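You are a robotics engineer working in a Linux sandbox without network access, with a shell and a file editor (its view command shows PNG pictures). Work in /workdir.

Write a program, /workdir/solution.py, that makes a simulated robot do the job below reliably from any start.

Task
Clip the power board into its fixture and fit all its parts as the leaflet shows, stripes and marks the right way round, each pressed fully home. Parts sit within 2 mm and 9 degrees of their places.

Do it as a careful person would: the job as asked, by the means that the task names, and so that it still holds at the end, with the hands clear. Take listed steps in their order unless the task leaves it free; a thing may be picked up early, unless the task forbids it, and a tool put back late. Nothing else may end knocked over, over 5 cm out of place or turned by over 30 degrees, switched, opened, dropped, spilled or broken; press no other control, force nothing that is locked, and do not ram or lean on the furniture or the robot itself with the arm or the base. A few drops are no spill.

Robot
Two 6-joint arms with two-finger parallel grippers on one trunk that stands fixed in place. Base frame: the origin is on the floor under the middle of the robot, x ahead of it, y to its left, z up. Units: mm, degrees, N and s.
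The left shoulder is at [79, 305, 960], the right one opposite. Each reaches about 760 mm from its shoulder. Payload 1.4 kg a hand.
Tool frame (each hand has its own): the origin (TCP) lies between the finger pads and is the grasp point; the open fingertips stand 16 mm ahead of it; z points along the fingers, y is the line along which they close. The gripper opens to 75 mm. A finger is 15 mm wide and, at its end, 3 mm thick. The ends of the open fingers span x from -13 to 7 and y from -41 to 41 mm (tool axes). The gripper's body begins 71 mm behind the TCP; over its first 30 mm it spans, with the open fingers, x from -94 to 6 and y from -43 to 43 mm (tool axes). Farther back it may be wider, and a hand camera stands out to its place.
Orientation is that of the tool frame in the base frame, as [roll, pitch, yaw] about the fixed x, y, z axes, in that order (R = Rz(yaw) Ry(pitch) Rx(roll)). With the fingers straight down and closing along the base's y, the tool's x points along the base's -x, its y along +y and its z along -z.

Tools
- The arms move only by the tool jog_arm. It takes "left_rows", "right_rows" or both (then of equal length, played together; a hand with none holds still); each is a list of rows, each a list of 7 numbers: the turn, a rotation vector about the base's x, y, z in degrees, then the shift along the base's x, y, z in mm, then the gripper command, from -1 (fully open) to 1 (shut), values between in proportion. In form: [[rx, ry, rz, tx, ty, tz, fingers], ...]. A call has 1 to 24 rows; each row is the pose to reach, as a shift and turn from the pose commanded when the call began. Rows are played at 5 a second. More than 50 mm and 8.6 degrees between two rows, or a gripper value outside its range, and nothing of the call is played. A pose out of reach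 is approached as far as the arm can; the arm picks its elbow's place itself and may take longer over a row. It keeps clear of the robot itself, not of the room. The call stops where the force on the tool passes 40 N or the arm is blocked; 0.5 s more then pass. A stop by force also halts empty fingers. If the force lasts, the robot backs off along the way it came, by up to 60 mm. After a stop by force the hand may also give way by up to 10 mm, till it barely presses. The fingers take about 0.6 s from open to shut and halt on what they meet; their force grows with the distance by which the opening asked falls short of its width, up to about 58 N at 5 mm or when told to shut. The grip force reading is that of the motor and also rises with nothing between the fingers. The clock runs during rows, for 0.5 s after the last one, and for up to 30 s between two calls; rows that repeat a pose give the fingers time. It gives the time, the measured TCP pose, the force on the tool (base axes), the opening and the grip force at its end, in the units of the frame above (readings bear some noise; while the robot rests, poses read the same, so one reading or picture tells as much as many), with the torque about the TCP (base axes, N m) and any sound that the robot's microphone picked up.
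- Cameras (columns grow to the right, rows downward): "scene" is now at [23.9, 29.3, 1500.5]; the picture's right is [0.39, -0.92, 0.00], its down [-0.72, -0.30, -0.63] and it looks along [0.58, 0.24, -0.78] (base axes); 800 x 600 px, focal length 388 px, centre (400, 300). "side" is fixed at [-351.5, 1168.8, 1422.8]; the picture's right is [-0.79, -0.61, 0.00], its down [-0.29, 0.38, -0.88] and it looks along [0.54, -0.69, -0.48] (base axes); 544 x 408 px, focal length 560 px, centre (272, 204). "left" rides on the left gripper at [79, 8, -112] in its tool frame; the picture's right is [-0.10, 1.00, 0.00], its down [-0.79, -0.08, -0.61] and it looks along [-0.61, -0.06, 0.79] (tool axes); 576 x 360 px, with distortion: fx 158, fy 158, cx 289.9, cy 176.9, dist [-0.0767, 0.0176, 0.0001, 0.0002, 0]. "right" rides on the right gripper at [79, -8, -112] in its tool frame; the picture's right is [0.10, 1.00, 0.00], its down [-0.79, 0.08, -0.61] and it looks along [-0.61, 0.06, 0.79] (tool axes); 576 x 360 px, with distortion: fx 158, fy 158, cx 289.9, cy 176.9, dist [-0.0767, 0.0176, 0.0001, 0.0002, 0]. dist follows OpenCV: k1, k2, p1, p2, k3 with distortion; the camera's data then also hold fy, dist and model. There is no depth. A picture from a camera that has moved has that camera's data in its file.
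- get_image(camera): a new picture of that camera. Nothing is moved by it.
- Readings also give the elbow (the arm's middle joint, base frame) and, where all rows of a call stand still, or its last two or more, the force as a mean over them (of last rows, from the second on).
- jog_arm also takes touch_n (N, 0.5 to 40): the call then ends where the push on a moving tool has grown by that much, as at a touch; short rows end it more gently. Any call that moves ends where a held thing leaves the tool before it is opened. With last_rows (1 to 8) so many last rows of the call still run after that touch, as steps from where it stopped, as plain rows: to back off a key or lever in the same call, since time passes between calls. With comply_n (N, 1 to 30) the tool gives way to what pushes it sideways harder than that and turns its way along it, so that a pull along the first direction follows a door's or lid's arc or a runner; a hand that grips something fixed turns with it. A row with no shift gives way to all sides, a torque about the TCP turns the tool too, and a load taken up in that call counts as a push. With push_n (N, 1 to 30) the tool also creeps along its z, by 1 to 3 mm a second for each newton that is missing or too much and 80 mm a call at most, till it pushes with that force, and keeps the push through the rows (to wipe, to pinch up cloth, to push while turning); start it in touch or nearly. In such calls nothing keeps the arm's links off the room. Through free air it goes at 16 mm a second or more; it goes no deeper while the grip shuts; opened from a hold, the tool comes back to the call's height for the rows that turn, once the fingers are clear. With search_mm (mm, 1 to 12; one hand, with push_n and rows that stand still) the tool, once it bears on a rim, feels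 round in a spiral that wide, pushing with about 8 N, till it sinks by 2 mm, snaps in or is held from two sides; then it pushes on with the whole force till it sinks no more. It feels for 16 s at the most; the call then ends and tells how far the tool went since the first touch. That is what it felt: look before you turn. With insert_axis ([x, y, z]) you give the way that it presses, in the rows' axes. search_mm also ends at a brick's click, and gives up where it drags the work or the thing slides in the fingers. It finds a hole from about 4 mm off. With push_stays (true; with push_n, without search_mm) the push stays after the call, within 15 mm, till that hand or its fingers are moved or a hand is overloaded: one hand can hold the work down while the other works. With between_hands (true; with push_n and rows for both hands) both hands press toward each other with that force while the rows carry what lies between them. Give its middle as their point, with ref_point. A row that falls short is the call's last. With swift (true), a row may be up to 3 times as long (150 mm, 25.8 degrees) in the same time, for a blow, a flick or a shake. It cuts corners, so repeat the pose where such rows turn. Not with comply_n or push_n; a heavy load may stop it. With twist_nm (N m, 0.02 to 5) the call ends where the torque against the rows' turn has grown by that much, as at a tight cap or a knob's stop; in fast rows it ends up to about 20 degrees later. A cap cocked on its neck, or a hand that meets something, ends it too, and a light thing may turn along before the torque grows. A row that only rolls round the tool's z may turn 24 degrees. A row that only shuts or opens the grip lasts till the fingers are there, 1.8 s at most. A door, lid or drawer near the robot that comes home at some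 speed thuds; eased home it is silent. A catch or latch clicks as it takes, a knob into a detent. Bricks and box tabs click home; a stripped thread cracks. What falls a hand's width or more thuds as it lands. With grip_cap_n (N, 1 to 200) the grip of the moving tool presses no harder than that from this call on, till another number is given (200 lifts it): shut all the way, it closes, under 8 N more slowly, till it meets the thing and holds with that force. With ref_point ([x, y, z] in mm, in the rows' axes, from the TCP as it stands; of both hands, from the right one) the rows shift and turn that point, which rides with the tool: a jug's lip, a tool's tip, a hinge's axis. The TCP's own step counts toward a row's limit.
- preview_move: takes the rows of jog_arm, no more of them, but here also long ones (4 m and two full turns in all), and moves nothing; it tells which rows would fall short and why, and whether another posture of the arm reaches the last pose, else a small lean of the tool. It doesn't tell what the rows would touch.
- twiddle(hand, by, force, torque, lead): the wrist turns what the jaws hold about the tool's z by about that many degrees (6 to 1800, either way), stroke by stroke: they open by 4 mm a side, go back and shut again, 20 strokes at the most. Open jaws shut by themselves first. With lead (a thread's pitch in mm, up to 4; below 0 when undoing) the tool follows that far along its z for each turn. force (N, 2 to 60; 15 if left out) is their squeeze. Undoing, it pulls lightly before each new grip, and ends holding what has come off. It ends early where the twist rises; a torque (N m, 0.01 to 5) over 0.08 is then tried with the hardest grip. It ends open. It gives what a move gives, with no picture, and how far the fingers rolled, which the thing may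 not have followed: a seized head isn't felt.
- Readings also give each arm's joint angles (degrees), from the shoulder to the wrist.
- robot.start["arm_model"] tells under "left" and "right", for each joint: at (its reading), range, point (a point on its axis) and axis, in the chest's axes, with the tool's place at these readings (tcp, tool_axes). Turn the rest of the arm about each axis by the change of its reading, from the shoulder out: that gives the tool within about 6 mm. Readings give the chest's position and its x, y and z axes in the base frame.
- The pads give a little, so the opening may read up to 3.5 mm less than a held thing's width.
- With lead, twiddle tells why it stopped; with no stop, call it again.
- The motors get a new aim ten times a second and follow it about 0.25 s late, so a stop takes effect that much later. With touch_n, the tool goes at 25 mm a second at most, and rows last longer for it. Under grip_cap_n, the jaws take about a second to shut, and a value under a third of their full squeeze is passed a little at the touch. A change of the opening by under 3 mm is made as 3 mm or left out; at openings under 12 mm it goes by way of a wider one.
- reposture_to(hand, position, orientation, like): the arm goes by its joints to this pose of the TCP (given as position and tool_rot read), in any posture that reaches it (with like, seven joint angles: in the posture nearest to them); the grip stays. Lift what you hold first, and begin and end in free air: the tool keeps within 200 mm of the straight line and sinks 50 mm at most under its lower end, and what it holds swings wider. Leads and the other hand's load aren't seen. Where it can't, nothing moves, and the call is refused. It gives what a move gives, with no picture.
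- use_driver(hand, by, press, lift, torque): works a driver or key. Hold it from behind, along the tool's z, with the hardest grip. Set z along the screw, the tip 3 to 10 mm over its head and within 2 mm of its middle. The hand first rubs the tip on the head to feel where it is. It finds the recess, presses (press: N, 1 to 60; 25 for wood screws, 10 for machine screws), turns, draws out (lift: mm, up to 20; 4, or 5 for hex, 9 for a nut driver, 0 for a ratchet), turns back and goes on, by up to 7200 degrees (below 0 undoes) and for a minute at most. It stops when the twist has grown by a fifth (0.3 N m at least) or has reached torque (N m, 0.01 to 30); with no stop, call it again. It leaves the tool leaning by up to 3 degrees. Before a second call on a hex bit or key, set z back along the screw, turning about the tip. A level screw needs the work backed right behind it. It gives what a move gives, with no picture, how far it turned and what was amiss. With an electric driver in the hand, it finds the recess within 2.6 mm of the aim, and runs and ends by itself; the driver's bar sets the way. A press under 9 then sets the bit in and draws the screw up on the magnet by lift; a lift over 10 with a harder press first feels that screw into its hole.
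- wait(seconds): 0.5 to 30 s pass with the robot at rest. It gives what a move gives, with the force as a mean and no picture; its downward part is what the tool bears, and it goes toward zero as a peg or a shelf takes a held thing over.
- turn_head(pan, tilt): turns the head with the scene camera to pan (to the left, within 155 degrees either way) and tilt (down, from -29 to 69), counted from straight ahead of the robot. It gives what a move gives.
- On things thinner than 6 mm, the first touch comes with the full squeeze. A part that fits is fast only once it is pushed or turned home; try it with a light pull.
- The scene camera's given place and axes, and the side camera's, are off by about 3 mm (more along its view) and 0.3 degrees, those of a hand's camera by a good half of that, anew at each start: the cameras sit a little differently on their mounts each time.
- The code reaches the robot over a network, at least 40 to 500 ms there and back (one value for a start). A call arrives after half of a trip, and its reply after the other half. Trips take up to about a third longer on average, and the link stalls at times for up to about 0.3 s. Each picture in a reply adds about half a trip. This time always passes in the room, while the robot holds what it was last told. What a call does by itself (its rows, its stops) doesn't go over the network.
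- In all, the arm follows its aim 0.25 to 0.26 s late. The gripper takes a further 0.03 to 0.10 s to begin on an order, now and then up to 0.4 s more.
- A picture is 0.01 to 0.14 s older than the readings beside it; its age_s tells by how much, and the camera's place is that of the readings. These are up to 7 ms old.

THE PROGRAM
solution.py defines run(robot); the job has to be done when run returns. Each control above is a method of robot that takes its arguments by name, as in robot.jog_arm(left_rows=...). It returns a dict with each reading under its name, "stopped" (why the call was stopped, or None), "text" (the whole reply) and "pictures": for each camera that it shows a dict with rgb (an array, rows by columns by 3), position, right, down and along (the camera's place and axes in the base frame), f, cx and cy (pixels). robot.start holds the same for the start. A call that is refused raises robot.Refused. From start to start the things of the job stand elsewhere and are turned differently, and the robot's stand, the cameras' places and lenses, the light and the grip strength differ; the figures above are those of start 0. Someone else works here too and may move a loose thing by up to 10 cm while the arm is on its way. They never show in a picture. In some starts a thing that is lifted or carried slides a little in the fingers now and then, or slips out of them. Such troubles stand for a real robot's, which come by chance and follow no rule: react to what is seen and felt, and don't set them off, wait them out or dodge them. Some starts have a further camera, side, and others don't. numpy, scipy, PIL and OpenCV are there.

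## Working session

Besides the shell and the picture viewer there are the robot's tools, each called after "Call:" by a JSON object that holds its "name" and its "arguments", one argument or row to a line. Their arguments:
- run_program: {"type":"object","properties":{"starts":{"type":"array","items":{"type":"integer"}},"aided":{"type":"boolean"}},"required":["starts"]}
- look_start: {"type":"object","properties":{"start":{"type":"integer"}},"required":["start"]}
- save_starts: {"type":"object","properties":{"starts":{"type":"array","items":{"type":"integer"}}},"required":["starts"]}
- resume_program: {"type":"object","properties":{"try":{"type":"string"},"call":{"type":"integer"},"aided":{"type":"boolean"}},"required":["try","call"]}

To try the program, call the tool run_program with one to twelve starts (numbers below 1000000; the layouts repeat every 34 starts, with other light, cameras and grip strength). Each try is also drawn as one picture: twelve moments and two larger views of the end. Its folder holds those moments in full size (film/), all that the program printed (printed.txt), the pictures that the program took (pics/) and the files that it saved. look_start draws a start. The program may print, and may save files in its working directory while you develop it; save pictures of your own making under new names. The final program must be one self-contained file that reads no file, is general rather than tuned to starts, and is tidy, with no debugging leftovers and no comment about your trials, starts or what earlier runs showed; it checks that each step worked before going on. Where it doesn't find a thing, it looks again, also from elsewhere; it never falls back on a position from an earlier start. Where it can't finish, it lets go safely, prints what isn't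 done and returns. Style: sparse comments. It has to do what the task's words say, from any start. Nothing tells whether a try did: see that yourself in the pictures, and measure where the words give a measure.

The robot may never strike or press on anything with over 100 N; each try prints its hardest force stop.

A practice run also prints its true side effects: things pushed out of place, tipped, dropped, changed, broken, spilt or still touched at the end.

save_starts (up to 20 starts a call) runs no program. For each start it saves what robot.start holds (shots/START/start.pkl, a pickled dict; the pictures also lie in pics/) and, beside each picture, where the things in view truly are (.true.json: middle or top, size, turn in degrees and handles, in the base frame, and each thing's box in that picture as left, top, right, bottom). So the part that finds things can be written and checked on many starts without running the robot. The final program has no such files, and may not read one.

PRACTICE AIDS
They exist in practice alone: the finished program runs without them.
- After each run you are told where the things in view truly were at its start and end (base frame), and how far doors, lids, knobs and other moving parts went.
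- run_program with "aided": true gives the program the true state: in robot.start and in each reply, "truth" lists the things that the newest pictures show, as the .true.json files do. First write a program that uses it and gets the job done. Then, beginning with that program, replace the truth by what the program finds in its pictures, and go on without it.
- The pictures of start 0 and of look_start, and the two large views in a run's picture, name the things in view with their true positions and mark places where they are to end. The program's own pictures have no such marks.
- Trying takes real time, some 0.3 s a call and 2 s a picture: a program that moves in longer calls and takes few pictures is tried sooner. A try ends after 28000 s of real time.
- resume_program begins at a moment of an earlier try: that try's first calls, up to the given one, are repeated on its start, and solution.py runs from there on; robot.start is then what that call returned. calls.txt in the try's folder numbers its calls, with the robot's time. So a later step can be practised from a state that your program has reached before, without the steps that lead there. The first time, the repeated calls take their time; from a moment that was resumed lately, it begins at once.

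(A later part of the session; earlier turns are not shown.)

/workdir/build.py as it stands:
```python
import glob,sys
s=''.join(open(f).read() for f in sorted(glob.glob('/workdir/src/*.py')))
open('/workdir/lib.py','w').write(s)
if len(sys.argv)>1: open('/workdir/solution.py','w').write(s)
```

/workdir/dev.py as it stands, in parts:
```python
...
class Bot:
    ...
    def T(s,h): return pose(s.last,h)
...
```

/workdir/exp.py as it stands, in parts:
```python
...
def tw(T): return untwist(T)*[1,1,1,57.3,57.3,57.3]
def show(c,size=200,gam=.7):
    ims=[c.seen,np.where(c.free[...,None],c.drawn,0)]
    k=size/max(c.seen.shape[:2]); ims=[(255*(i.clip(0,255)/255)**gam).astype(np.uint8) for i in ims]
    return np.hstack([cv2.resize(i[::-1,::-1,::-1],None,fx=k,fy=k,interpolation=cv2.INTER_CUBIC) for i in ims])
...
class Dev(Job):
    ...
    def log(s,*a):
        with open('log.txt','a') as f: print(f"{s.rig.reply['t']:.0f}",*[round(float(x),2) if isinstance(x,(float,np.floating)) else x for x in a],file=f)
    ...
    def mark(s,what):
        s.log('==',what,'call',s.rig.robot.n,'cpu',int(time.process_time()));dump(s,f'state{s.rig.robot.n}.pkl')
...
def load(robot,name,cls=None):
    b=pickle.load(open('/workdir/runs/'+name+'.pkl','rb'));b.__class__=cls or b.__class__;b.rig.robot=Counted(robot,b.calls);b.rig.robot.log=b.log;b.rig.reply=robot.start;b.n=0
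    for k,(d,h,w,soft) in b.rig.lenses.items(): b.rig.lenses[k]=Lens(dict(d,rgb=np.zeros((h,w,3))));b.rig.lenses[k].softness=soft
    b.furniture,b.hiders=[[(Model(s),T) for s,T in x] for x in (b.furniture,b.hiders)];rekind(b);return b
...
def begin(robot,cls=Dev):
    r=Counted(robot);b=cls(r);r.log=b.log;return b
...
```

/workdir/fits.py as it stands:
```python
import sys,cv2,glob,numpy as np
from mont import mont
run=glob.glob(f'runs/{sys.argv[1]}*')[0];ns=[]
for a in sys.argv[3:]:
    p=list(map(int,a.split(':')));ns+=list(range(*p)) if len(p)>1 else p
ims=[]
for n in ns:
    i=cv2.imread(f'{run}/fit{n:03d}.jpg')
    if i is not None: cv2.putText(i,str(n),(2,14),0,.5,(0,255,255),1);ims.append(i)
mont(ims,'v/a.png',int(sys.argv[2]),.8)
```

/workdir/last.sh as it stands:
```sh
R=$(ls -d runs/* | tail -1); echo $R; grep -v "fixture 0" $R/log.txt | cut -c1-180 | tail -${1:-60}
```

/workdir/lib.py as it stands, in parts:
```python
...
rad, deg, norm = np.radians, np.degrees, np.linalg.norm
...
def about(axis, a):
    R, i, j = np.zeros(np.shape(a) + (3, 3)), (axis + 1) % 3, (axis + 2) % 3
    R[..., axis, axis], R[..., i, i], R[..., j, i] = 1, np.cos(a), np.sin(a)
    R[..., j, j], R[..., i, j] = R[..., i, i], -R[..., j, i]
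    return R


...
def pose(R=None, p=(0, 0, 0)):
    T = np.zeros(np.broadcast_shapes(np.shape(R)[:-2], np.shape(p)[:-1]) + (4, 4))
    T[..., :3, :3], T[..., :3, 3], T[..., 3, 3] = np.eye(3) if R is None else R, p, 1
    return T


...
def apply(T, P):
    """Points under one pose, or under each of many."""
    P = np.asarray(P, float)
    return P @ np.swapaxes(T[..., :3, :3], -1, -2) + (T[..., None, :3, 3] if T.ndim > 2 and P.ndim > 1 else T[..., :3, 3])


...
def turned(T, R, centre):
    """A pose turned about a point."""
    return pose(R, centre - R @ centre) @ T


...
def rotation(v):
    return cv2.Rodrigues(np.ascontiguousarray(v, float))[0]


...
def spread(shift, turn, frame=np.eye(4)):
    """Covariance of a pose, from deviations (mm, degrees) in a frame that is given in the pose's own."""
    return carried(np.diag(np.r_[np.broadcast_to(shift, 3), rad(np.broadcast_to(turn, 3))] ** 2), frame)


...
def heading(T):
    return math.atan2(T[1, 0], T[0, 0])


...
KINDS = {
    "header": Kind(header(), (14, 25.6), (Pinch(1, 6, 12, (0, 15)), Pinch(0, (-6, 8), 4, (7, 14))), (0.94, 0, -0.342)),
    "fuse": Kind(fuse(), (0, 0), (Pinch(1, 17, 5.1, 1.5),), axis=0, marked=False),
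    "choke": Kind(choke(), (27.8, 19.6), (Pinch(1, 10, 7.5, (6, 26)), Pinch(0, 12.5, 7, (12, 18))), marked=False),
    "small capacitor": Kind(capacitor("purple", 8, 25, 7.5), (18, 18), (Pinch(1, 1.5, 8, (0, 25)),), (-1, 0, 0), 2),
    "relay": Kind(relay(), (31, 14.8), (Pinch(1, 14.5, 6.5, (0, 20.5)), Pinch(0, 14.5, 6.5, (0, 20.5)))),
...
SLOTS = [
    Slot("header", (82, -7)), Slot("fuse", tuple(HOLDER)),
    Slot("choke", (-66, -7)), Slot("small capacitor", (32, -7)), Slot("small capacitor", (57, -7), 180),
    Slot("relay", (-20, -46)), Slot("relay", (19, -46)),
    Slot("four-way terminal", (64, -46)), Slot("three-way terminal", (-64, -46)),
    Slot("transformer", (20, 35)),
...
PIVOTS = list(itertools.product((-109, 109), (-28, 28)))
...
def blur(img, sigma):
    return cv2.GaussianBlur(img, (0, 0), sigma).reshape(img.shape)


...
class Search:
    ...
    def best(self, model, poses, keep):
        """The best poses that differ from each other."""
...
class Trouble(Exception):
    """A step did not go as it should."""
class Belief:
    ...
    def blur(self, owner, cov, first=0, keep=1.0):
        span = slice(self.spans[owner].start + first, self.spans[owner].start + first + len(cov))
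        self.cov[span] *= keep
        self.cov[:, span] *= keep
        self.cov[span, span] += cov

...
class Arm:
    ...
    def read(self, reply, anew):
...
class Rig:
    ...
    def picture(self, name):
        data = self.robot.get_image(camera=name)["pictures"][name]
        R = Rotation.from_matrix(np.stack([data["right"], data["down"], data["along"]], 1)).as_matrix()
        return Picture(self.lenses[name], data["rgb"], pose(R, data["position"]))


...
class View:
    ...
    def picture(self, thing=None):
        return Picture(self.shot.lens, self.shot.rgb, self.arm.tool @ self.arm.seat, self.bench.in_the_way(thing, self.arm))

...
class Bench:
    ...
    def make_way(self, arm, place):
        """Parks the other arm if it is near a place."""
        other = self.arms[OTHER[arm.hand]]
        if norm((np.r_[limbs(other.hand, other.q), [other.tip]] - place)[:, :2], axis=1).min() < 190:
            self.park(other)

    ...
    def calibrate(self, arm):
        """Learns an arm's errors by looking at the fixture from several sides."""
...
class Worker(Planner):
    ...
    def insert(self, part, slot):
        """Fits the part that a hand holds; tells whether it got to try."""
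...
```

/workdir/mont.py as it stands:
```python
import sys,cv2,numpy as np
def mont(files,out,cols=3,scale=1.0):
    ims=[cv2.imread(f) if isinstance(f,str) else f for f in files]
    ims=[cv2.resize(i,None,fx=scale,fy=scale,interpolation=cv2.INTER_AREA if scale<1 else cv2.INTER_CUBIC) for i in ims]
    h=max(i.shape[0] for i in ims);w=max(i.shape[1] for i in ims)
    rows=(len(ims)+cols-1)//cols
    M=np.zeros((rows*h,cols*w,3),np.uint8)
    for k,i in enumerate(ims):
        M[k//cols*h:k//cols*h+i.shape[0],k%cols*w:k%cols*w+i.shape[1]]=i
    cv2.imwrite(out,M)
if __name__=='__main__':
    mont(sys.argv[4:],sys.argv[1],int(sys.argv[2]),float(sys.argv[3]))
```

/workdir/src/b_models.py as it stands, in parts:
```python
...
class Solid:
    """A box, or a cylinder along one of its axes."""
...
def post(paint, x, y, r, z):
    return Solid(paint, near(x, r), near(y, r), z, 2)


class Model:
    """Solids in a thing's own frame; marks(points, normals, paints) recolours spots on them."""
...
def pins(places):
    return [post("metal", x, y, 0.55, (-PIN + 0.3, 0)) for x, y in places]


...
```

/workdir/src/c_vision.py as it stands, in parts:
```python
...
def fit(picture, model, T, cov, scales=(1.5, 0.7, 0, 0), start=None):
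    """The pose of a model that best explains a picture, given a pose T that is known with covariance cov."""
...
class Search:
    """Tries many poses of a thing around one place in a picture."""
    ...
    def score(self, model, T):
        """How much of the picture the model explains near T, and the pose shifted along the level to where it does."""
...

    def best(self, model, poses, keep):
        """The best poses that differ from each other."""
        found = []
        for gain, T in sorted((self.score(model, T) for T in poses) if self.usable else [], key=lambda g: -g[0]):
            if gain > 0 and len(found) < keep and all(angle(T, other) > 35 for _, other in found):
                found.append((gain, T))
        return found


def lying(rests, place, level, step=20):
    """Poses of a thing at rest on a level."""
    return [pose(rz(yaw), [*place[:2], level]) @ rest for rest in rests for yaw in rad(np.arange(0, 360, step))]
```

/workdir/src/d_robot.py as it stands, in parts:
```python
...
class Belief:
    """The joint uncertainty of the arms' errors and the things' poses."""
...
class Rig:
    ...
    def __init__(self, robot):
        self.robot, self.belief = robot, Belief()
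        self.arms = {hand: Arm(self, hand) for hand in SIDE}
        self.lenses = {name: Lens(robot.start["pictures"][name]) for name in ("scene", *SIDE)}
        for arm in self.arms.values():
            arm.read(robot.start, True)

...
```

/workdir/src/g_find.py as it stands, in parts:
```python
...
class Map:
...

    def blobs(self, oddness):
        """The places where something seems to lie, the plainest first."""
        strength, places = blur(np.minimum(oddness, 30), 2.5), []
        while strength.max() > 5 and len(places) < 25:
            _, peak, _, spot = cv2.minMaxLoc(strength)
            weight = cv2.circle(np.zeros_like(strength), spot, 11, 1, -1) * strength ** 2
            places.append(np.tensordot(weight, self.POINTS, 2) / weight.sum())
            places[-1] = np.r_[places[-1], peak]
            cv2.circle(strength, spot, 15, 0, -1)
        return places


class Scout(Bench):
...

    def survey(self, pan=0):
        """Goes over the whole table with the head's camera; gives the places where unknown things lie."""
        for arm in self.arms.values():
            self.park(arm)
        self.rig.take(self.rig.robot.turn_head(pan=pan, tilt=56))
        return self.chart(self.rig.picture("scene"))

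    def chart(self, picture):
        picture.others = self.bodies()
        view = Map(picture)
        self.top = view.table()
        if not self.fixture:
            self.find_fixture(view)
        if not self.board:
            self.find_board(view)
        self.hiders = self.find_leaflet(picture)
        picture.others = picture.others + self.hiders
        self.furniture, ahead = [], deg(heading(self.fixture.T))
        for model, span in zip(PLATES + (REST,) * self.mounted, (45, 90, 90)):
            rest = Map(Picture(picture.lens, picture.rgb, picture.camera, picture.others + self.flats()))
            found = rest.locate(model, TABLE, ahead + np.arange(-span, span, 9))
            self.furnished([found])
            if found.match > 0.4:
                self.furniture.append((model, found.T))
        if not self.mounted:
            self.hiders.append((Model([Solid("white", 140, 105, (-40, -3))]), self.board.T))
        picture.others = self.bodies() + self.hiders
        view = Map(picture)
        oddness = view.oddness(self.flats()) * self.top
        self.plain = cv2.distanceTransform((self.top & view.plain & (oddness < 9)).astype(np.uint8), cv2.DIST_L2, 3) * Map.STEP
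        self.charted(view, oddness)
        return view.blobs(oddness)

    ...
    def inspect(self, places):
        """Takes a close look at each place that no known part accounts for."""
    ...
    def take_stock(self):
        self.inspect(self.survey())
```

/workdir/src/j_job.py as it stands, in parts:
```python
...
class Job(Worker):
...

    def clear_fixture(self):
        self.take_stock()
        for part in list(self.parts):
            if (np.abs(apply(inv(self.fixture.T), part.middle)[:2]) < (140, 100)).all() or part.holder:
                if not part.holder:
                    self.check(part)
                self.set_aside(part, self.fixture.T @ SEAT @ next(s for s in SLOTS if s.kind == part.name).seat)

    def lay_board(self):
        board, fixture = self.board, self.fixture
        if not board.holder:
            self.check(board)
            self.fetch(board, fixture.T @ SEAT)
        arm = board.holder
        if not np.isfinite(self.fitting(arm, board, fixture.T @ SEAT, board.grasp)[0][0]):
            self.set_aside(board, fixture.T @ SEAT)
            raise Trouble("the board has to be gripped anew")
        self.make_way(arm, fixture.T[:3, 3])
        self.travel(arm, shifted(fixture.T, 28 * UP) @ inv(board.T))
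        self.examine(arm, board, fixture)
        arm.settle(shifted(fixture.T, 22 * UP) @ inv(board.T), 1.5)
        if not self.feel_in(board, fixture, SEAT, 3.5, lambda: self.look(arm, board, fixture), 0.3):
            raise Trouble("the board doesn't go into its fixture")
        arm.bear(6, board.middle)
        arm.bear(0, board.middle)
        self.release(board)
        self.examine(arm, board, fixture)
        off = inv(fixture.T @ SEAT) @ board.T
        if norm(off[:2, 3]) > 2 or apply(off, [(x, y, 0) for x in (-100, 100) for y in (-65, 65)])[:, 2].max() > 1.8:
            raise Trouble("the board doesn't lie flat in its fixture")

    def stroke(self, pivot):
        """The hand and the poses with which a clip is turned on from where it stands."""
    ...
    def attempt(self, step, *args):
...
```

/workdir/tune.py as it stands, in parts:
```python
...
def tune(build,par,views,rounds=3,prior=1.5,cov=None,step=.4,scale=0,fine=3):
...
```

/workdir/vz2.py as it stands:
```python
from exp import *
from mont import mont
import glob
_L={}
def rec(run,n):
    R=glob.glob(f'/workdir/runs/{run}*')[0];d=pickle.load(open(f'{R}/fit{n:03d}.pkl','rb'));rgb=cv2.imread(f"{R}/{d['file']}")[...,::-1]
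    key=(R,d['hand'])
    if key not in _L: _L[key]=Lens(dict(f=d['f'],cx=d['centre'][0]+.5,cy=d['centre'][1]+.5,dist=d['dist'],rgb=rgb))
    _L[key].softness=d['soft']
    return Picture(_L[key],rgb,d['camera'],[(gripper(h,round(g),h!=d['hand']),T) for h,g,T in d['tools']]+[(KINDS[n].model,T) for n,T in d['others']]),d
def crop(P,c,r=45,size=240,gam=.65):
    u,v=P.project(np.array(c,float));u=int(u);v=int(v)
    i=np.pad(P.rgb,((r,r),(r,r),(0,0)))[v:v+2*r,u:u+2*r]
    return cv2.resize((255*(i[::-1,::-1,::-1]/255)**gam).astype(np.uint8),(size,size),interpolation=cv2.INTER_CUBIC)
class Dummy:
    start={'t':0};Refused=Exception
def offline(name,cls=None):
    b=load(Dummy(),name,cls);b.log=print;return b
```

```bash
cd /workdir; python - <<'E'
import re
p='src/g_find.py';s=open(p).read()
s=s.replace('''        strength, places = blur(np.minimum(oddness, 30), 2.5), []
        while strength.max() > 5 and len(places) < 25:
            _, peak, _, spot = cv2.minMaxLoc(strength)
            weight = cv2.circle(np.zeros_like(strength), spot, 11, 1, -1) * strength ** 2
            places.append(np.tensordot(weight, self.POINTS, 2) / weight.sum())
            places[-1] = np.r_[places[-1], peak]
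            cv2.circle(strength, spot, 15, 0, -1)
        return places
''','''        within = np.hypot(self.POINTS[..., 0] - 60, np.abs(self.POINTS[..., 1]) - 300) < 770
        strength, places = blur(np.minimum(oddness, 30) * within, 2.5), []
        while strength.max() > least and len(places) < 25:
            spot = cv2.minMaxLoc(strength)[3]
            weight = cv2.circle(np.zeros_like(strength), spot, 11, 1, -1) * strength ** 2
            places.append(np.tensordot(weight, self.POINTS, 2) / weight.sum())
            cv2.circle(strength, spot, 15, 0, -1)
        return places
''').replace("def blobs(self, oddness):","def blobs(self, oddness, least):")
s=s.replace("def survey(self, pan=0):","def survey(self, pan=0, least=13):").replace('return self.chart(self.rig.picture("scene"))','return self.chart(self.rig.picture("scene"), least)').replace("def chart(self, picture):","def chart(self, picture, least):").replace("view.blobs(oddness)","view.blobs(oddness, least)")
open(p,'w').write(s)
p='src/j_job.py';s=open(p).read()
s=s.replace('''    def clear_fixture(self):
        self.take_stock()
''','''    def get_bearings(self):
        places = self.survey()
        for arm in self.arms.values():
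            self.make_way(arm, self.fixture.T[:3, 3])
            self.calibrate(arm)
        self.inspect(places)

    def clear_fixture(self):
''')
s=s.replace('''            raise Trouble("the board doesn't lie flat in its fixture")
''','''            raise Trouble("the board doesn't lie flat in its fixture")
        self.mounted = True
''')
s+='''
    def steps(self):
        yield "find the things", self.get_bearings
        yield "empty the fixture", self.clear_fixture
        yield "lay the board in", self.lay_board
        for pivot in PIVOTS:
            yield "shut a clip", partial(self.shut_clip, pivot)
        yield "look round", self.take_stock
        for slot in SLOTS:
            yield f"fit the {slot.kind}", partial(self.fit_part, slot)
'''
open(p,'w').write(s)
p='exp.py';s=open(p).read()
s+='''
def go(robot,state=None,upto=99,cls=Dev):
    b=load(robot,state,cls) if state else begin(robot,cls)
    first=getattr(b,'stage',0)
    try:
        for k,(name,step) in enumerate(list(b.steps())[:upto]):
            if k>=first:
                b.stage=k;b.mark(f'{k} {name}');b.attempt(step)
        b.stage=k+1;b.mark('end')
    except Exception: b.log(traceback.format_exc()[-900:]);print('failed',name)
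    return b
'''
open(p,'w').write(s)
E
python build.py; cat > solution.py <<'E'
import sys; sys.path.insert(0,'/workdir')
from exp import *
def run(robot): go(robot,upto=3)
E
```

```text
(no output)
```

Call:
{"name": "run_program", "arguments": {
  "starts": [17]
}}

```text
start 17: the program crashed; ended at 0 s after 0 calls; force stops 0; side effects: none; picture: runs/028_start17/film.png
truly, at the start (base frame, mm): power board middle [608.0, 369.0, 764.0], turned -36.0 degrees; signal header middle [605.0, -150.0, 746.0], turned 17.0 degrees; small capacitor middle [217.0, -422.0, 748.0], turned 177.0 degrees; small capacitor middle [251.0, -343.0, 748.0], turned -71.0 degrees; board relay middle [574.0, -304.0, 753.0], turned 47.0 degrees; board relay middle [525.0, -223.0, 753.0], turned -139.0 degrees; ring choke middle [318.0, 232.0, 756.0], turned -114.0 degrees; transformer middle [280.0, -301.0, 760.0], turned -69.0 degrees; three-way terminal middle [331.0, 23.0, 747.0], turned 63.0 degrees; four-way terminal middle [442.0, -216.0, 747.0], turned 20.0 degrees; large capacitor middle [274.0, -38.0, 752.0], turned -55.0 degrees; large capacitor middle [296.0, 126.0, 752.0], turned -107.0 degrees; finned regulator middle [599.0, -404.0, 751.0], turned -30.0 degrees; cartridge fuse middle [270.0, -229.0, 745.0], turned 95.0 degrees; front right swing clip middle [402.0, -147.0, 759.0], turned to 0.0 degrees (shut 0.0, open 90.0); front left swing clip middle [435.0, 68.0, 759.0], turned to 0.0 degrees (shut 0.0, open 90.0)
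truly, at the end (base frame, mm): power board middle [608.0, 369.0, 764.0], turned -36.0 degrees; signal header middle [605.0, -150.0, 746.0], turned 17.0 degrees; small capacitor middle [217.0, -422.0, 748.0], turned 177.0 degrees; small capacitor middle [251.0, -343.0, 748.0], turned -71.0 degrees; board relay middle [574.0, -304.0, 753.0], turned 47.0 degrees; board relay middle [525.0, -223.0, 753.0], turned -139.0 degrees; ring choke middle [318.0, 232.0, 756.0], turned -114.0 degrees; transformer middle [280.0, -301.0, 760.0], turned -69.0 degrees; three-way terminal middle [331.0, 23.0, 747.0], turned 63.0 degrees; four-way terminal middle [442.0, -216.0, 747.0], turned 20.0 degrees; large capacitor middle [274.0, -38.0, 752.0], turned -55.0 degrees; large capacitor middle [296.0, 126.0, 752.0], turned -107.0 degrees; finned regulator middle [599.0, -404.0, 751.0], turned -30.0 degrees; cartridge fuse middle [270.0, -229.0, 745.0], turned 95.0 degrees; front right swing clip middle [402.0, -147.0, 759.0], turned to 0.0 degrees (shut 0.0, open 90.0); front left swing clip middle [435.0, 68.0, 759.0], turned to 0.0 degrees (shut 0.0, open 90.0)
truly, parts that move: front right swing clip turns from 0 (shut) to 90 (open) degrees: 0 at the start, 0 to 0 on the way, 0 at the end; front left swing clip turns from 0 (shut) to 90 (open) degrees: 0 at the start, 0 to 0 on the way, 0 at the end
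Traceback (most recent call last):
  File "/workdir/exp.py", line 92, in go
    b.stage=k;b.mark(f'{k} {name}');b.attempt(step)
              ~~~~~~^^^^^^^^^^^^^^^
  File "/workdir/exp.py", line 54, in mark
    s.log('==',what,'call',s.rig.robot.n,'cpu',int(time.process_time()));dump(s,f'state{s.rig.robot.n}.pkl')
    ~~~~~^^^^^^^^^^^^^^^^^^^^^^^^^^^^^^^^^^^^^^^^^^^^^^^^^^^^^^^^^^^^^^^
  File "/workdir/exp.py", line 26, in log
    with open('log.txt','a') as f: print(f"{s.rig.reply['t']:.0f}",*[round(float(x),2) if isinstance(x,(float,np.floating)) else x for x in a],file=f)
                                            ^^^^^^^^^^^
AttributeError: 'Rig' object has no attribute 'reply'

During handling of the above exception, another exception occurred:

Traceback (most recent call last):
  File "solution.py", line 3, in run
    def run(robot): go(robot,upto=3)
                    ~~^^^^^^^^^^^^^^
  File "/workdir/exp.py", line 94, in go
    except Exception: b.log(traceback.format_exc()[-900:]);print('failed',name)
                      ~~~~~^^^^^^^^^^^^^^^^^^^^^^^^^^^^^^^
  File "/workdir/exp.py", line 26, in log
    with open('log.txt','a') as f: print(f"{s.rig.reply['t']:.0f}",*[round(float(x),2) if isinstance(x,(float,np.floating)) else x for x in a],file=f)
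                                            ^^^^^^^^^^^
AttributeError: 'Rig' object has no attribute 'reply'
```

```bash
cd /workdir; python - <<'E'
p='src/d_robot.py';s=open(p).read()
s=s.replace('''        self.robot, self.belief = robot, Belief()
''','''        self.robot, self.reply, self.belief = robot, robot.start, Belief()
''')
open(p,'w').write(s)
E
python build.py
```

```text
(no output)
```

Call:
{"name": "run_program", "arguments": {
  "starts": [17],
  "aided": true
}}

```text
start 17: the program ran to its end; ended at 240 s after 114 calls; force stops 0; side effects: none; picture: runs/029_start17/film.png
truly, at the start (base frame, mm): power board middle [608.0, 369.0, 764.0], turned -36.0 degrees; signal header middle [605.0, -150.0, 746.0], turned 17.0 degrees; small capacitor middle [217.0, -422.0, 748.0], turned 177.0 degrees; small capacitor middle [251.0, -343.0, 748.0], turned -71.0 degrees; board relay middle [574.0, -304.0, 753.0], turned 47.0 degrees; board relay middle [525.0, -223.0, 753.0], turned -139.0 degrees; ring choke middle [318.0, 232.0, 756.0], turned -114.0 degrees; transformer middle [280.0, -301.0, 760.0], turned -69.0 degrees; three-way terminal middle [331.0, 23.0, 747.0], turned 63.0 degrees; four-way terminal middle [442.0, -216.0, 747.0], turned 20.0 degrees; large capacitor middle [274.0, -38.0, 752.0], turned -55.0 degrees; large capacitor middle [296.0, 126.0, 752.0], turned -107.0 degrees; finned regulator middle [599.0, -404.0, 751.0], turned -30.0 degrees; cartridge fuse middle [270.0, -229.0, 745.0], turned 95.0 degrees; front right swing clip middle [402.0, -147.0, 759.0], turned to 0.0 degrees (shut 0.0, open 90.0); front left swing clip middle [435.0, 68.0, 759.0], turned to 0.0 degrees (shut 0.0, open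 90.0)
truly, at the end (base frame, mm): power board middle [451.0, -45.0, 760.0], turned -99.0 degrees; signal header middle [605.0, -150.0, 746.0], turned 17.0 degrees; small capacitor middle [217.0, -422.0, 748.0], turned 177.0 degrees; small capacitor middle [251.0, -343.0, 748.0], turned -71.0 degrees; board relay middle [574.0, -304.0, 753.0], turned 47.0 degrees; board relay middle [525.0, -223.0, 753.0], turned -139.0 degrees; ring choke middle [318.0, 232.0, 756.0], turned -114.0 degrees; transformer middle [280.0, -301.0, 760.0], turned -69.0 degrees; three-way terminal middle [331.0, 23.0, 747.0], turned 63.0 degrees; four-way terminal middle [442.0, -216.0, 747.0], turned 20.0 degrees; large capacitor middle [274.0, -38.0, 752.0], turned -55.0 degrees; large capacitor middle [296.0, 126.0, 752.0], turned -107.0 degrees; finned regulator middle [599.0, -404.0, 751.0], turned -30.0 degrees; cartridge fuse middle [270.0, -229.0, 745.0], turned 95.0 degrees; front left swing clip middle [435.0, 68.0, 759.0], turned to 0.0 degrees (shut 0.0, open 90.0); back left swing clip middle [498.0, 59.0, 759.0], turned to 0.0 degrees (shut 0.0, open 90.0)
truly, parts that move: front right swing clip turns from 0 (shut) to 90 (open) degrees: 0 at the start, 0 to 0 on the way, 0 at the end; front left swing clip turns from 0 (shut) to 90 (open) degrees: 0 at the start, 0 to 0 on the way, 0 at the end; back right swing clip turns from 0 (shut) to 90 (open) degrees: 0 at the start, 0 to 0 on the way, 0 at the end; back left swing clip turns from 0 (shut) to 90 (open) degrees: 0 at the start, 0 to 0 on the way, 0 at the end
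```

```bash
cd /workdir; ./last.sh 90
```

```text
bash: ./last.sh: Permission denied
```

```bash
cd /workdir; chmod +x last.sh; ./last.sh 90
```

```text
runs/029_start17
0 == 0 find the things call 0 cpu 0
9 TROUBLE the board is not to be seen
13  furn [(461, 0.52), (453, 0.52)]
13  furn [(900, 0.67)]
13  furn [(1109, 0.84)]
79 ident 16 [ 441.7 -225.7] {'large ca': (518, 0.81, [383, 334, 295]), 'four-way': (594, 0.8, [504, 300, 297])}
79   weigh 7 [(0, 0, 515), (3, 0, 509), (2, 0, 459), (1, 0, 456)]
86 ident 17 [ 612.  -419.4] {'regulato': (159, 0.16, [-499, -519, -756])}
94 ident 18 [295.6 123.4] {'large ca': (557, 0.72, [298, 279, 275])}
94   weigh 24 [(0, 0, 292), (13, 0, 265), (11, 0, 265), (16, 0, 234)]
100 ident 19 [335.6  15.8] {'three-wa': (396, 0.91, [269, 262, 144])}
100   weigh 6 [(0, 0, 268), (3, 0, 261), (1, 0, 149), (2, 0, 146)]
106 ident 20 [548.6 211.9] {'regulato': (81, 0.47, [22, -91, -161]), 'fuse': (113, 0.72, [215, 214, 207])}
106   weigh 2 [(0, 0, 190), (1, 0, 72)]
110 ident 21 [323.5 229.4] {'choke': (381, 0.83, [544, 544, 136])}
110   weigh 3 [(0, 0, 559), (2, 0, 191), (1, 0, 85)]
115 ident 22 [ 578.9 -311. ] {'relay': (468, 0.8, [558, 254, 172])}
115   weigh 7 [(0, 0, 546), (3, 0, 282), (2, 0, 276), (1, 0, 262)]
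120 ident 23 [ 610.3 -155.2] {'header': (208, 0.86, [518, 427, 406])}
120   weigh 7 [(0, 0, 512), (1, 0, 483), (3, 0, 423), (2, 0, 405)]
124 ident 24 [ 527.  -229.6] {'relay': (283, 0.88, [549, 373, 372])}
124   weigh 6 [(0, 0, 548), (1, 0, 373), (2, 0, 370), (3, 0, 357)]
130 ident 25 [585.4 200.7] {'fuse': (40, 0.79, [264, 260])}
134 ident 26 [ 277.  -313.6] {'transfor': (644, 0.55, [154, 18, 4])}
134   weigh 8 [(0, 0, 170), (5, 0, 102), (3, 0, 75), (2, 0, 25)]
139 ident 27 [ 256.2 -348.1] {'regulato': (73, 0.35, [-72, -104, -118]), 'small ca': (125, 0.6, [59, 53, 42])}
139   weigh 24 [(2, 0, 48), (18, 0, 40), (8, 0, 36), (11, 0, 35)]
145 ident 28 [ 217.6 -431.3] {'small ca': (294, 0.32, [60, 32, -7])}
150 ident 29 [611.3 196.3] {'fuse': (45, 0.77, [258, 258]), 'header': (51, 0.55, [128, 55, 51])}
154 ident 30 [539.8 244.7] {'header': (78, 0.65, [108]), 'fuse': (133, 0.89, [347, 244])}
159 ident 31 [ 306.3 -327.1] {}
162 ident 32 [ 270.3 -235.5] {'header': (167, 0.28, [-24, -66, -77]), 'fuse': (231, 0.68, [221, 207, -61])}
166 ident 33 [ 407.1 -213.8] {'header': (184, 0.83, [101, 94, -43])}
170 ident 34 [ 474.4 -223.1] {'regulato': (5, 0.22, [-742]), 'fuse': (9, 0.38, [9, 3, 2])}
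174 ident 35 [ 450.6 -191.5] {}
178 ident 36 [ 598.  -389.5] {}
186 ident 37 [ 291.8 -280.4] {'small ca': (160, 0.82, [149, 101, 40]), 'fuse': (174, 0.9, [254, 249, 5])}
191 ident 38 [274.7 -43.4] {'large ca': (640, 0.59, [263, 253, 246])}
191   weigh 24 [(6, 0, 281), (21, 0, 279), (20, 0, 274), (3, 0, 273)]
198 ident 39 [ 287.6 -358.6] {'regulato': (84, 0.75, [150, 89, 51])}
198   weigh 6 [(0, 0, -12), (2, 0, -75), (3, 0, -105), (4, 0, -179)]
198 == 1 empty the fixture call 85 cpu 76
198 == 2 lay the board in call 85 cpu 76
204   weigh 2 [(0, 0, 1348), (1, 0, 227)]
204   see 40 l board 0.9 1344
204 plan board 0.69 left (np.int64(16), array([-34.3,  -7. ,  12.7,   0. , 143.1,   0. ]))
207   see 41 l board 0.89 1365
209   see 42 l board 0.87 1260
215   seize left True 15.0 16 [ 0.   1.4  0.1  0.3  0.  -0.1]
216   see 43 l board 0.84 1109
221   see 45 l board 0.83 1062
227   see 46 l board 0.86 1059
231   dab 0 [0. 0.] [-0.8 -1.3  4.4] -0.0
233   dab 1 [0.5 0.9] [-0.4 -1.3  1.8] 0.0
234   dab 1 [0.5 0.9] [-0.4 -0.4 -0. ] 0.0
240   see 49 l board 0.86 1270
240 == end call 114 cpu 81
```

```bash
cd /workdir; ls runs/029_start17 | tr '\n' ' ' | cut -c1-600; rm -f v/*.png; python fits.py 029 4 16:40 2>/dev/null; cp runs/029_start17/odd*.jpg v/odd.jpg
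```

```text
calls.txt film film.png fit002.jpg fit002.pkl fit003.jpg fit003.pkl fit004.jpg fit004.pkl fit005.jpg fit005.pkl fit006.jpg fit006.pkl fit007.jpg fit007.pkl fit008.jpg fit008.pkl fit009.jpg fit009.pkl fit010.jpg fit010.pkl fit011.jpg fit011.pkl fit012.jpg fit012.pkl fit013.jpg fit013.pkl fit014.jpg fit014.pkl fit015.jpg fit015.pkl fit016.jpg fit016.pkl fit017.jpg fit017.pkl fit018.jpg fit018.pkl fit019.jpg fit019.pkl fit020.jpg fit020.pkl fit021.jpg fit021.pkl fit022.jpg fit022.pkl fit023.jpg fit023.pkl fit024.jpg fit024.pkl fit025.jpg fit025.pkl fit026.jpg fit026.pkl fit027.jpg fit027.pkl fit0
```

View /workdir/v/a.png

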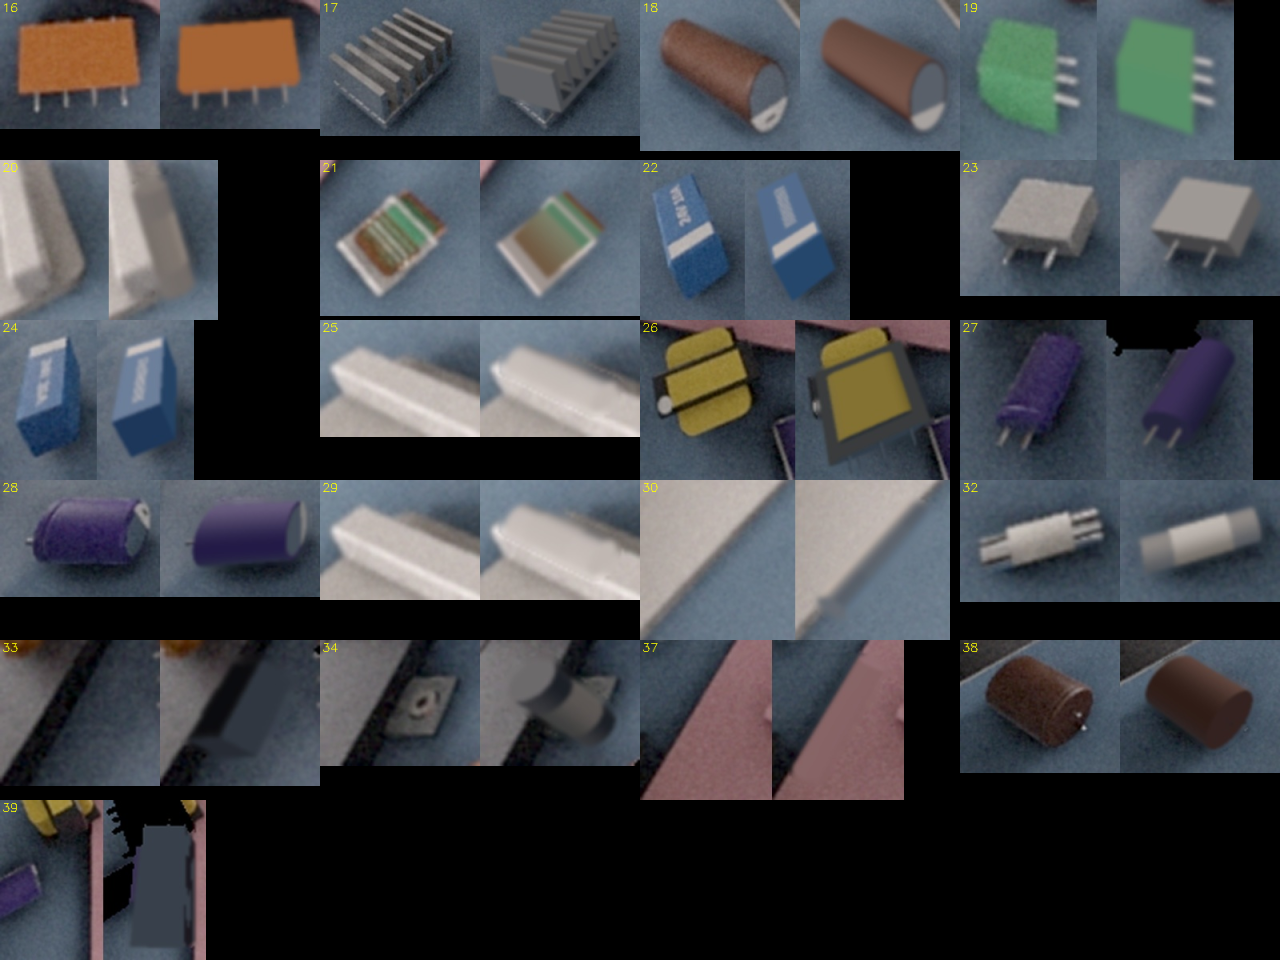

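View /workdir/v/odd.jpg

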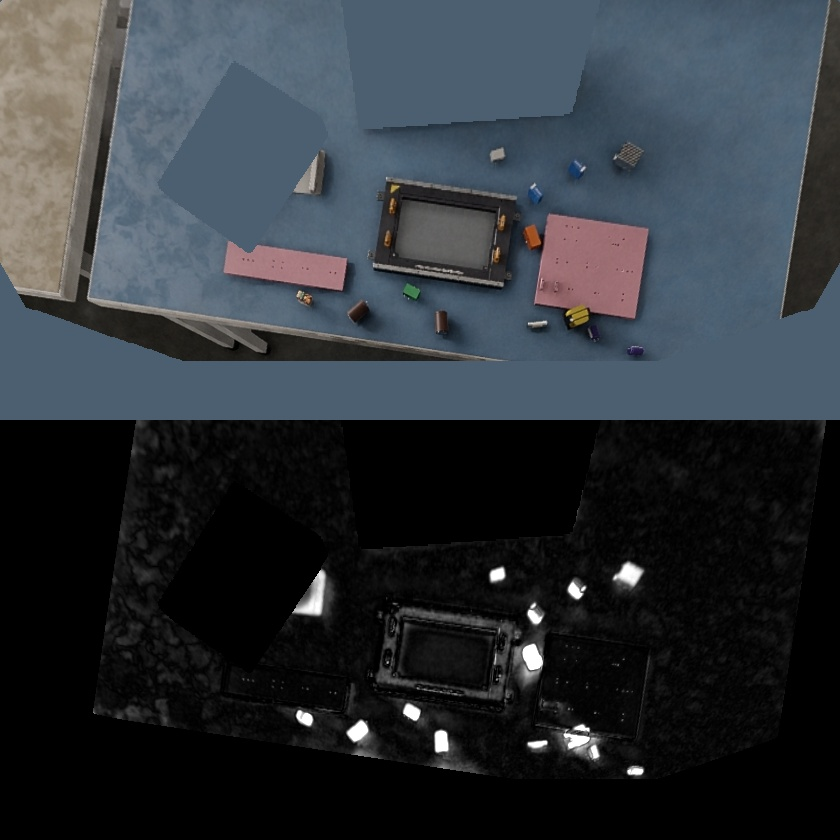

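```bash
cd /workdir; rm -f v/*; cat > t30.py <<'E'
from vz2 import *
ims=[]
for run,n,c in [('029',26,(280,-301,760)),('029',27,(280,-301,760)),('029',31,(280,-301,760)),('029',32,(280,-301,760)),('029',37,(280,-301,760)),('029',39,(280,-301,760)),('029',17,(599,-404,751)),('029',36,(599,-404,751))]:
    P,d=rec(run,n);ims.append(crop(P,c,42,315))
mont(ims,'v/a.png',4,1)
E
python t30.py
```

```text
(no output)
```

View /workdir/v/a.png

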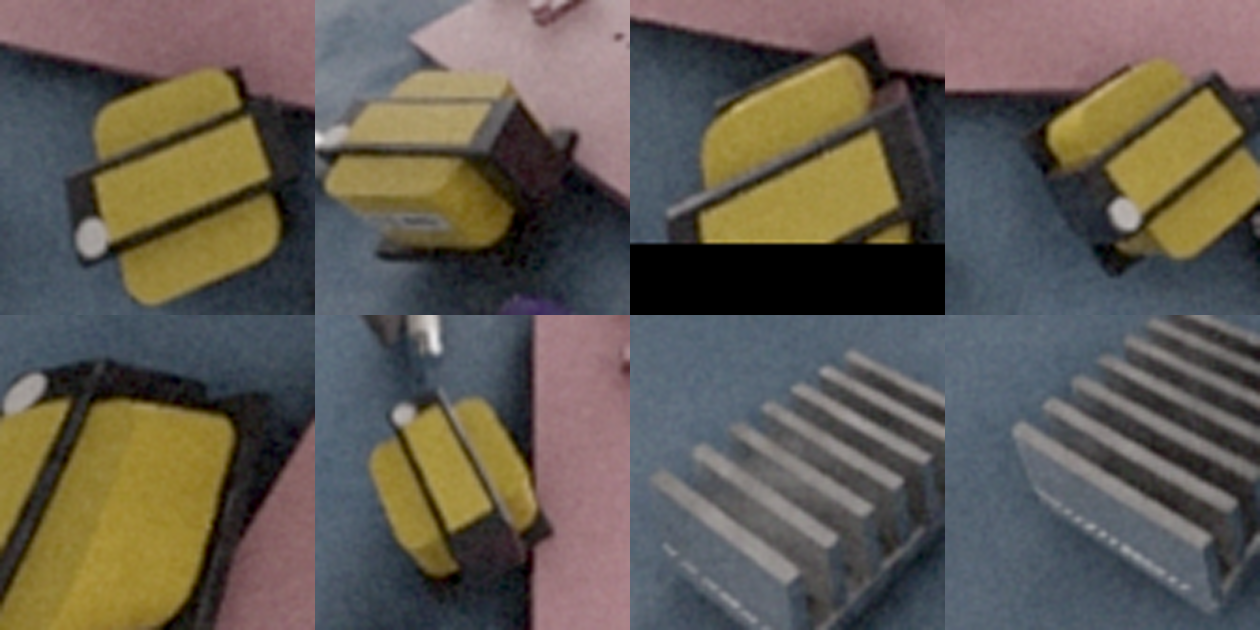

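```bash
cd /workdir; cat tune.py mont.py; cat t23.py
```

```text
from vz import *
def tune(build,par,views,rounds=3,prior=1.5,cov=None,step=.4,scale=0,fine=3):
    "views: list of [picture,T,Tprior]; refines T in place and returns params"
    names=list(par);x0=np.array([par[n] for n in names],float);x=x0.copy();cov=spread(4,3) if cov is None else cov
    for it in range(rounds):
        mk=lambda x:build(**dict(zip(names,x)))
        M=mk(x);var=[]
        for i in range(len(x)):
            pair=[]
            for s in(-1,1):
                m=mk(x+s*step*np.eye(len(x))[i]);m.box=M.box;pair.append(m)
            var.append(pair)
        H=np.eye(len(x))/prior**2;g=H@(x-x0);ms=[]
        for v in views:
            P=v[0];e=fit(P,M,v[2],cov,(scale,scale),start=v[1]);v[1]=e.T;ms.append(e.match)
            c=Comparison(P,M,v[1],scale,fine)
            if c.count<12: continue
            use=c.use;r=(c.whole-c.target)[use]
            cols=[]
            for a,b in var:
                ca,cb=Comparison(P,a,v[1],scale,fine),Comparison(P,b,v[1],scale,fine)
                cols.append(((cb.whole-ca.whole)/(2*step))[use])
            for d,s in zip(np.eye(6),[.3]*3+[.3/M.box.half.max()]*3):
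                o=[]
                for sg in(-1,1):
                    cc=Comparison(P,M,v[1]@twist(d*s*sg),scale,fine);W=np.zeros(P.rgb.shape,np.float32);u0,v0,u1,v1=cc.box;W[v0:v1,u0:u1]=cc.whole;u0,v0,u1,v1=c.box;o.append(W[v0:v1,u0:u1])
                cols.append(((o[1]-o[0])/(2*s))[use])
            J=np.stack(cols,-1);miss=(r*r).sum(1);s2=np.mean(miss)+5
            w=1/(1+miss/(3*s2))/s2/4
            Jw=(J*w[:,None,None]).reshape(-1,J.shape[-1]);A=Jw.T@J.reshape(-1,J.shape[-1]);b=Jw.T@r.ravel();n=len(x)
            I=np.linalg.inv(cov);App=A[n:,n:]+I;bp=b[n:]+I@untwist(inv(v[2])@v[1]);K=A[:n,n:]@np.linalg.inv(App)
            H+=A[:n,:n]-K@A[n:,:n];g+=b[:n]-K@bp
        x=x-np.clip(1.3*np.linalg.solve(H,g),-1.5,1.5)
        print(round(np.mean(ms),3),{n:round(float(a),1) for n,a in zip(names,x)},flush=True)
    print('sd',np.sqrt(np.diag(np.linalg.inv(H))))
    return dict(zip(names,x))
import sys,cv2,numpy as np
def mont(files,out,cols=3,scale=1.0):
    ims=[cv2.imread(f) if isinstance(f,str) else f for f in files]
    ims=[cv2.resize(i,None,fx=scale,fy=scale,interpolation=cv2.INTER_AREA if scale<1 else cv2.INTER_CUBIC) for i in ims]
    h=max(i.shape[0] for i in ims);w=max(i.shape[1] for i in ims)
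    rows=(len(ims)+cols-1)//cols
    M=np.zeros((rows*h,cols*w,3),np.uint8)
    for k,i in enumerate(ims):
        M[k//cols*h:k//cols*h+i.shape[0],k%cols*w:k%cols*w+i.shape[1]]=i
    cv2.imwrite(out,M)
if __name__=='__main__':
    mont(sys.argv[4:],sys.argv[1],int(sys.argv[2]),float(sys.argv[3]))
from vz2 import *
b=offline('027_start17/state35');ims=[]
for n,name in ((15,'three-way terminal'),(16,'large capacitor'),(21,'small capacitor'),(22,'regulator'),(25,'transformer'),(32,'fuse'),(17,'choke'),(19,'small capacitor'),(23,'relay'),(28,'four-way terminal'),(30,'header'),(34,'large capacitor')):
    P,d=rec('027',n);g=b.guesses(P,d['place'],name,14)
    print(name,[(int(e.gain),round(float(e.match),2)) for e,_,_ in g])
    ims.append(show(g[0][0].last) if g and g[0][0].last else np.zeros((9,9,3),np.uint8))
mont(ims,'v/a.png',4,.8)
```

```bash
cd /workdir; cat >> vz2.py <<'E'
def multi(model,T,Ps,cov=None,n=3):
    for it in range(n):
        c=spread(4,8,pose(None,model.middle)) if cov is None or it else cov
        for P in Ps:
            e=fit(P,model,T,c+spread(.5,.3),(1.5,.8,0,0) if not it else (.7,0,0))
            if e.match>.3: T,c=e.T,e.cov
    return T
def shows(model,T,Ps,size=200,cov=None):
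    es=[fit(P,model,T,cov if cov is not None else spread(1,1),(0,0)) for P in Ps];print([round(float(e.match),2) for e in es])
    return [show(e.last,size) for e in es if e.last]
E
cat > t30.py <<'E'
from vz2 import *
from tune import tune
def tr(cw=21,cd=6,ch=32.5,kw=15,kd=17,k0=5,k1=27,r=6,bw=17,bd=17.5,bh=3,tw=16.5,td=4.5,dx=17.5,dy=3,dr=2.4):
    def marks(P, N, paints):
        top = (N[:, 2] > 0.9) & (P[:, 2] > ch-.5)
        mark(paints, top & (np.abs(P[:, 0]) < tw) & (np.abs(P[:, 1]) < td), "yellow")
        mark(paints, top & (np.hypot(P[:, 0] + dx, P[:, 1] + dy) < dr), "white")
        mark(paints, (N[:, 1] < -0.9) & (np.abs(P[:, 0]) < 9) & (np.abs(P[:, 2] - 16) < 4.5), "white")
    z = (k0, k1)
    coil = [Solid("yellow", kw, kd-r, z), Solid("yellow", kw-r, kd, z)]
    coil += [post("yellow", x*(kw-r), y*(kd-r), r, z) for x in (-1, 1) for y in (-1, 1)]
    legs = pins([(-12, -13), (12, -13), (-12, 13), (0, 13), (12, 13)])
    return Model([Solid("black", cw, cd, (0, ch)), Solid("black", bw, bd, (0, bh))] + coil + legs, marks)
Ps=[rec('029',n)[0] for n in (26,39,27,32)]
for P in Ps: P.others=P.others[:2]
M=tr();best=[]
for a in (-69,111):
  T=pose(rz(rad(a)),(280,-301,747))
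  T=multi(M,T,Ps,spread(5,12,pose(None,M.middle)));print(tw(T),tw(pose(rz(-heading(T)))@T));best.append(T)
ims=shows(M,best[0],Ps)+shows(M,best[1],Ps)
mont(ims,'v/a.png',4,.8)
E
python t30.py
```

```text
[ 280.43 -293.32  747.8     7.39   18.12  -65.69] [379.9  142.66 747.8   -3.6   18.15   0.58]
[ 282.93 -301.32  749.79    6.19    2.18  111.19] [-383.1  -155.17  749.79    4.5    -3.29    0.13]
[0.56, 0.61, 0.07, 0.36]
[0.65, 0.59, 0.26, 0.42]
```

View /workdir/v/a.png

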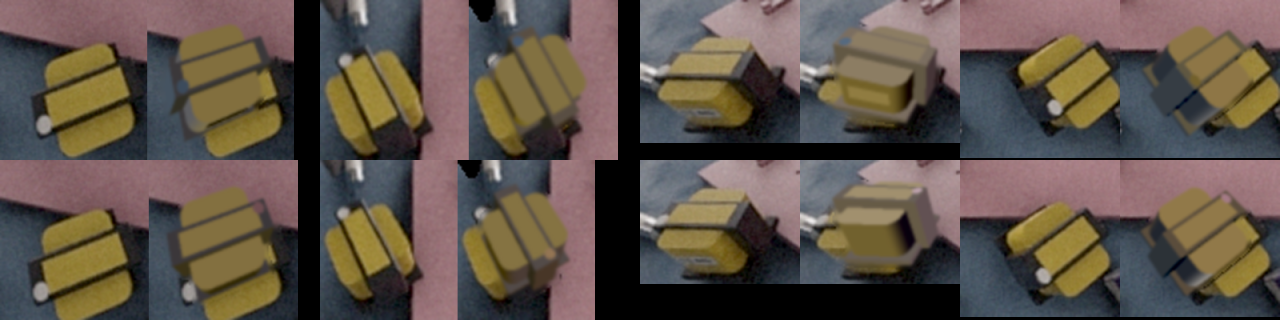

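```bash
cd /workdir; python - <<'E'
p='src/c_vision.py';s=open(p).read()
s=s.replace('''    def best(self, model, poses, keep):''','''    def climb(self, model, gain, T, axes):
        """Turns a pose about some of the world's axes as long as that helps."""
        for step in rad((12, 12, 6)):
            for axis in axes:
                tries = [self.score(model, turned(T, about(axis, a), apply(T, model.middle))) for a in (-step, step)]
                gain, T = max([(gain, T)] + tries, key=lambda g: g[0])
        return gain, T

    def best(self, model, poses, keep):''')
open(p,'w').write(s)
E
python build.py; python - <<'E'
s=open('/workdir/t30.py').read()
s=s[:s.index('M=tr();best')]+'''M=tr();K=KINDS['transformer'];ims=[]
for P in Ps:
    t=time.time();S=Search(P,np.array([280,-301,760]),33,15);o=[S.climb(M,g,T,range(3)) for g,T in S.best(M,lying(K.rests,(280,-301),744),6)]
    o.sort(key=lambda g:-g[0]);print([int(g) for g,_ in o],time.time()-t);T=o[0][1];print(tw(T))
    e=fit(P,M,T,spread(4,8,pose(None,M.middle)),(1.2,.7,0,0));print(e.match,e.gain,tw(e.T));ims.append(show(e.last))
mont(ims,'v/a.png',4,.8)
'''
open('/workdir/t30.py','w').write(s)
E
python t30.py
```

```text
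[1317, 1093, 784, 658, 477, 449] 1.327892541885376
[ 280.06 -308.31  748.91    6.18   -8.09  -71.54]
0.46313918 215.69196 [ 279.97 -308.85  748.96    5.28  -10.64  -69.06]
[792, 757, 267, 238, 235, 82] 0.9319040775299072
[ 279.08 -307.95  748.78    3.77   -5.19  -71.94]
0.5301559 281.45874 [ 277.32 -307.3   748.28    1.77   -3.8   -67.71]
[904, 680, 273] 0.9041104316711426
[ 278.11 -304.14  748.78    3.77   -5.19  -71.94]
0.5542486 84.944214 [ 278.99 -298.14  746.55    8.67   -4.01  -66.02]
[1069, 961, 451, 305, 132, 109] 1.2366857528686523
[ 278.75 -308.21  748.78    3.99   -4.93  -65.94]
0.55409676 294.45782 [ 278.17 -310.55  749.43   -0.62   -6.14  -67.96]
```

View /workdir/v/a.png

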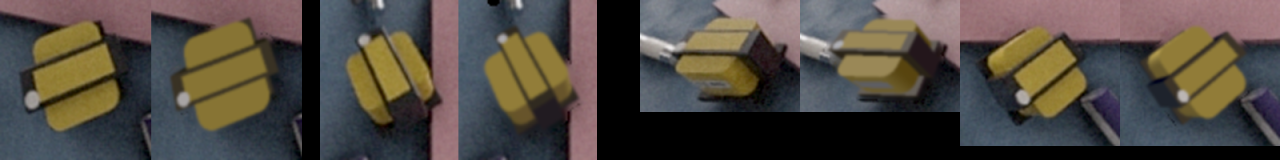

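```bash
cd /workdir; python - <<'E'
s=open('/workdir/t30.py').read()
s=s[:s.index('M=tr();K')]+'''import inspect
T=pose(rotation(rad([4.5,-6,-69])),(279,-306,748))
M=tr();T=multi(M,T,Ps,spread(2,4,pose(None,M.middle)),2);print(tw(T))
par={k:v.default for k,v in inspect.signature(tr).parameters.items()}
views=[[P,T,T] for P in Ps]
par=tune(tr,par,views,4,2.5,spread(1.5,1.5),scale=.6)
for v in views: print(tw(v[1]))
M=tr(**par)
mont([show(fit(v[0],M,v[1],spread(1,1),(0,0)).last,300) for v in views],'v/a.png',2,1)
'''
open('/workdir/t30.py','w').write(s)
E
time python t30.py
```

```text
[ 278.05 -308.7   750.      1.53   -5.69  -68.51]
0.626 {'cw': 20.8, 'cd': 6.5, 'ch': 31.6, 'kw': 14.7, 'kd': 16.6, 'k0': 4.9, 'k1': 27.6, 'r': 5.7, 'bw': 17.4, 'bd': 17.0, 'bh': 3.7, 'tw': 15.4, 'td': 5.4, 'dx': 17.7, 'dy': 3.2, 'dr': 2.8}
0.849 {'cw': 20.8, 'cd': 7.2, 'ch': 31.2, 'kw': 14.3, 'kd': 16.3, 'k0': 5.5, 'k1': 28.6, 'r': 5.2, 'bw': 18.2, 'bd': 17.1, 'bh': 4.2, 'tw': 15.3, 'td': 5.5, 'dx': 17.7, 'dy': 3.5, 'dr': 2.9}
0.913 {'cw': 20.7, 'cd': 7.3, 'ch': 31.2, 'kw': 14.3, 'kd': 16.3, 'k0': 6.0, 'k1': 29.2, 'r': 5.2, 'bw': 18.2, 'bd': 17.2, 'bh': 4.8, 'tw': 15.4, 'td': 5.4, 'dx': 17.8, 'dy': 3.5, 'dr': 2.8}
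0.92 {'cw': 20.6, 'cd': 7.3, 'ch': 31.2, 'kw': 14.2, 'kd': 16.2, 'k0': 6.2, 'k1': 29.3, 'r': 5.1, 'bw': 18.2, 'bd': 17.2, 'bh': 4.8, 'tw': 15.4, 'td': 5.4, 'dx': 17.7, 'dy': 3.5, 'dr': 2.8}
sd [0.08 0.02 0.16 0.06 0.04 0.35 0.16 0.14 0.11 0.08 0.27 0.05 0.02 0.06 0.04 0.03]
[ 277.45 -308.99  751.08    2.14   -5.2   -68.69]
[ 278.2  -308.93  750.58    2.35   -4.98  -69.16]
[ 276.97 -306.    749.99    1.81   -5.42  -69.13]
[ 278.45 -308.66  750.17    2.86   -5.    -68.62]
real	0m9.260s
user	0m10.958s
sys	0m0.067s
```

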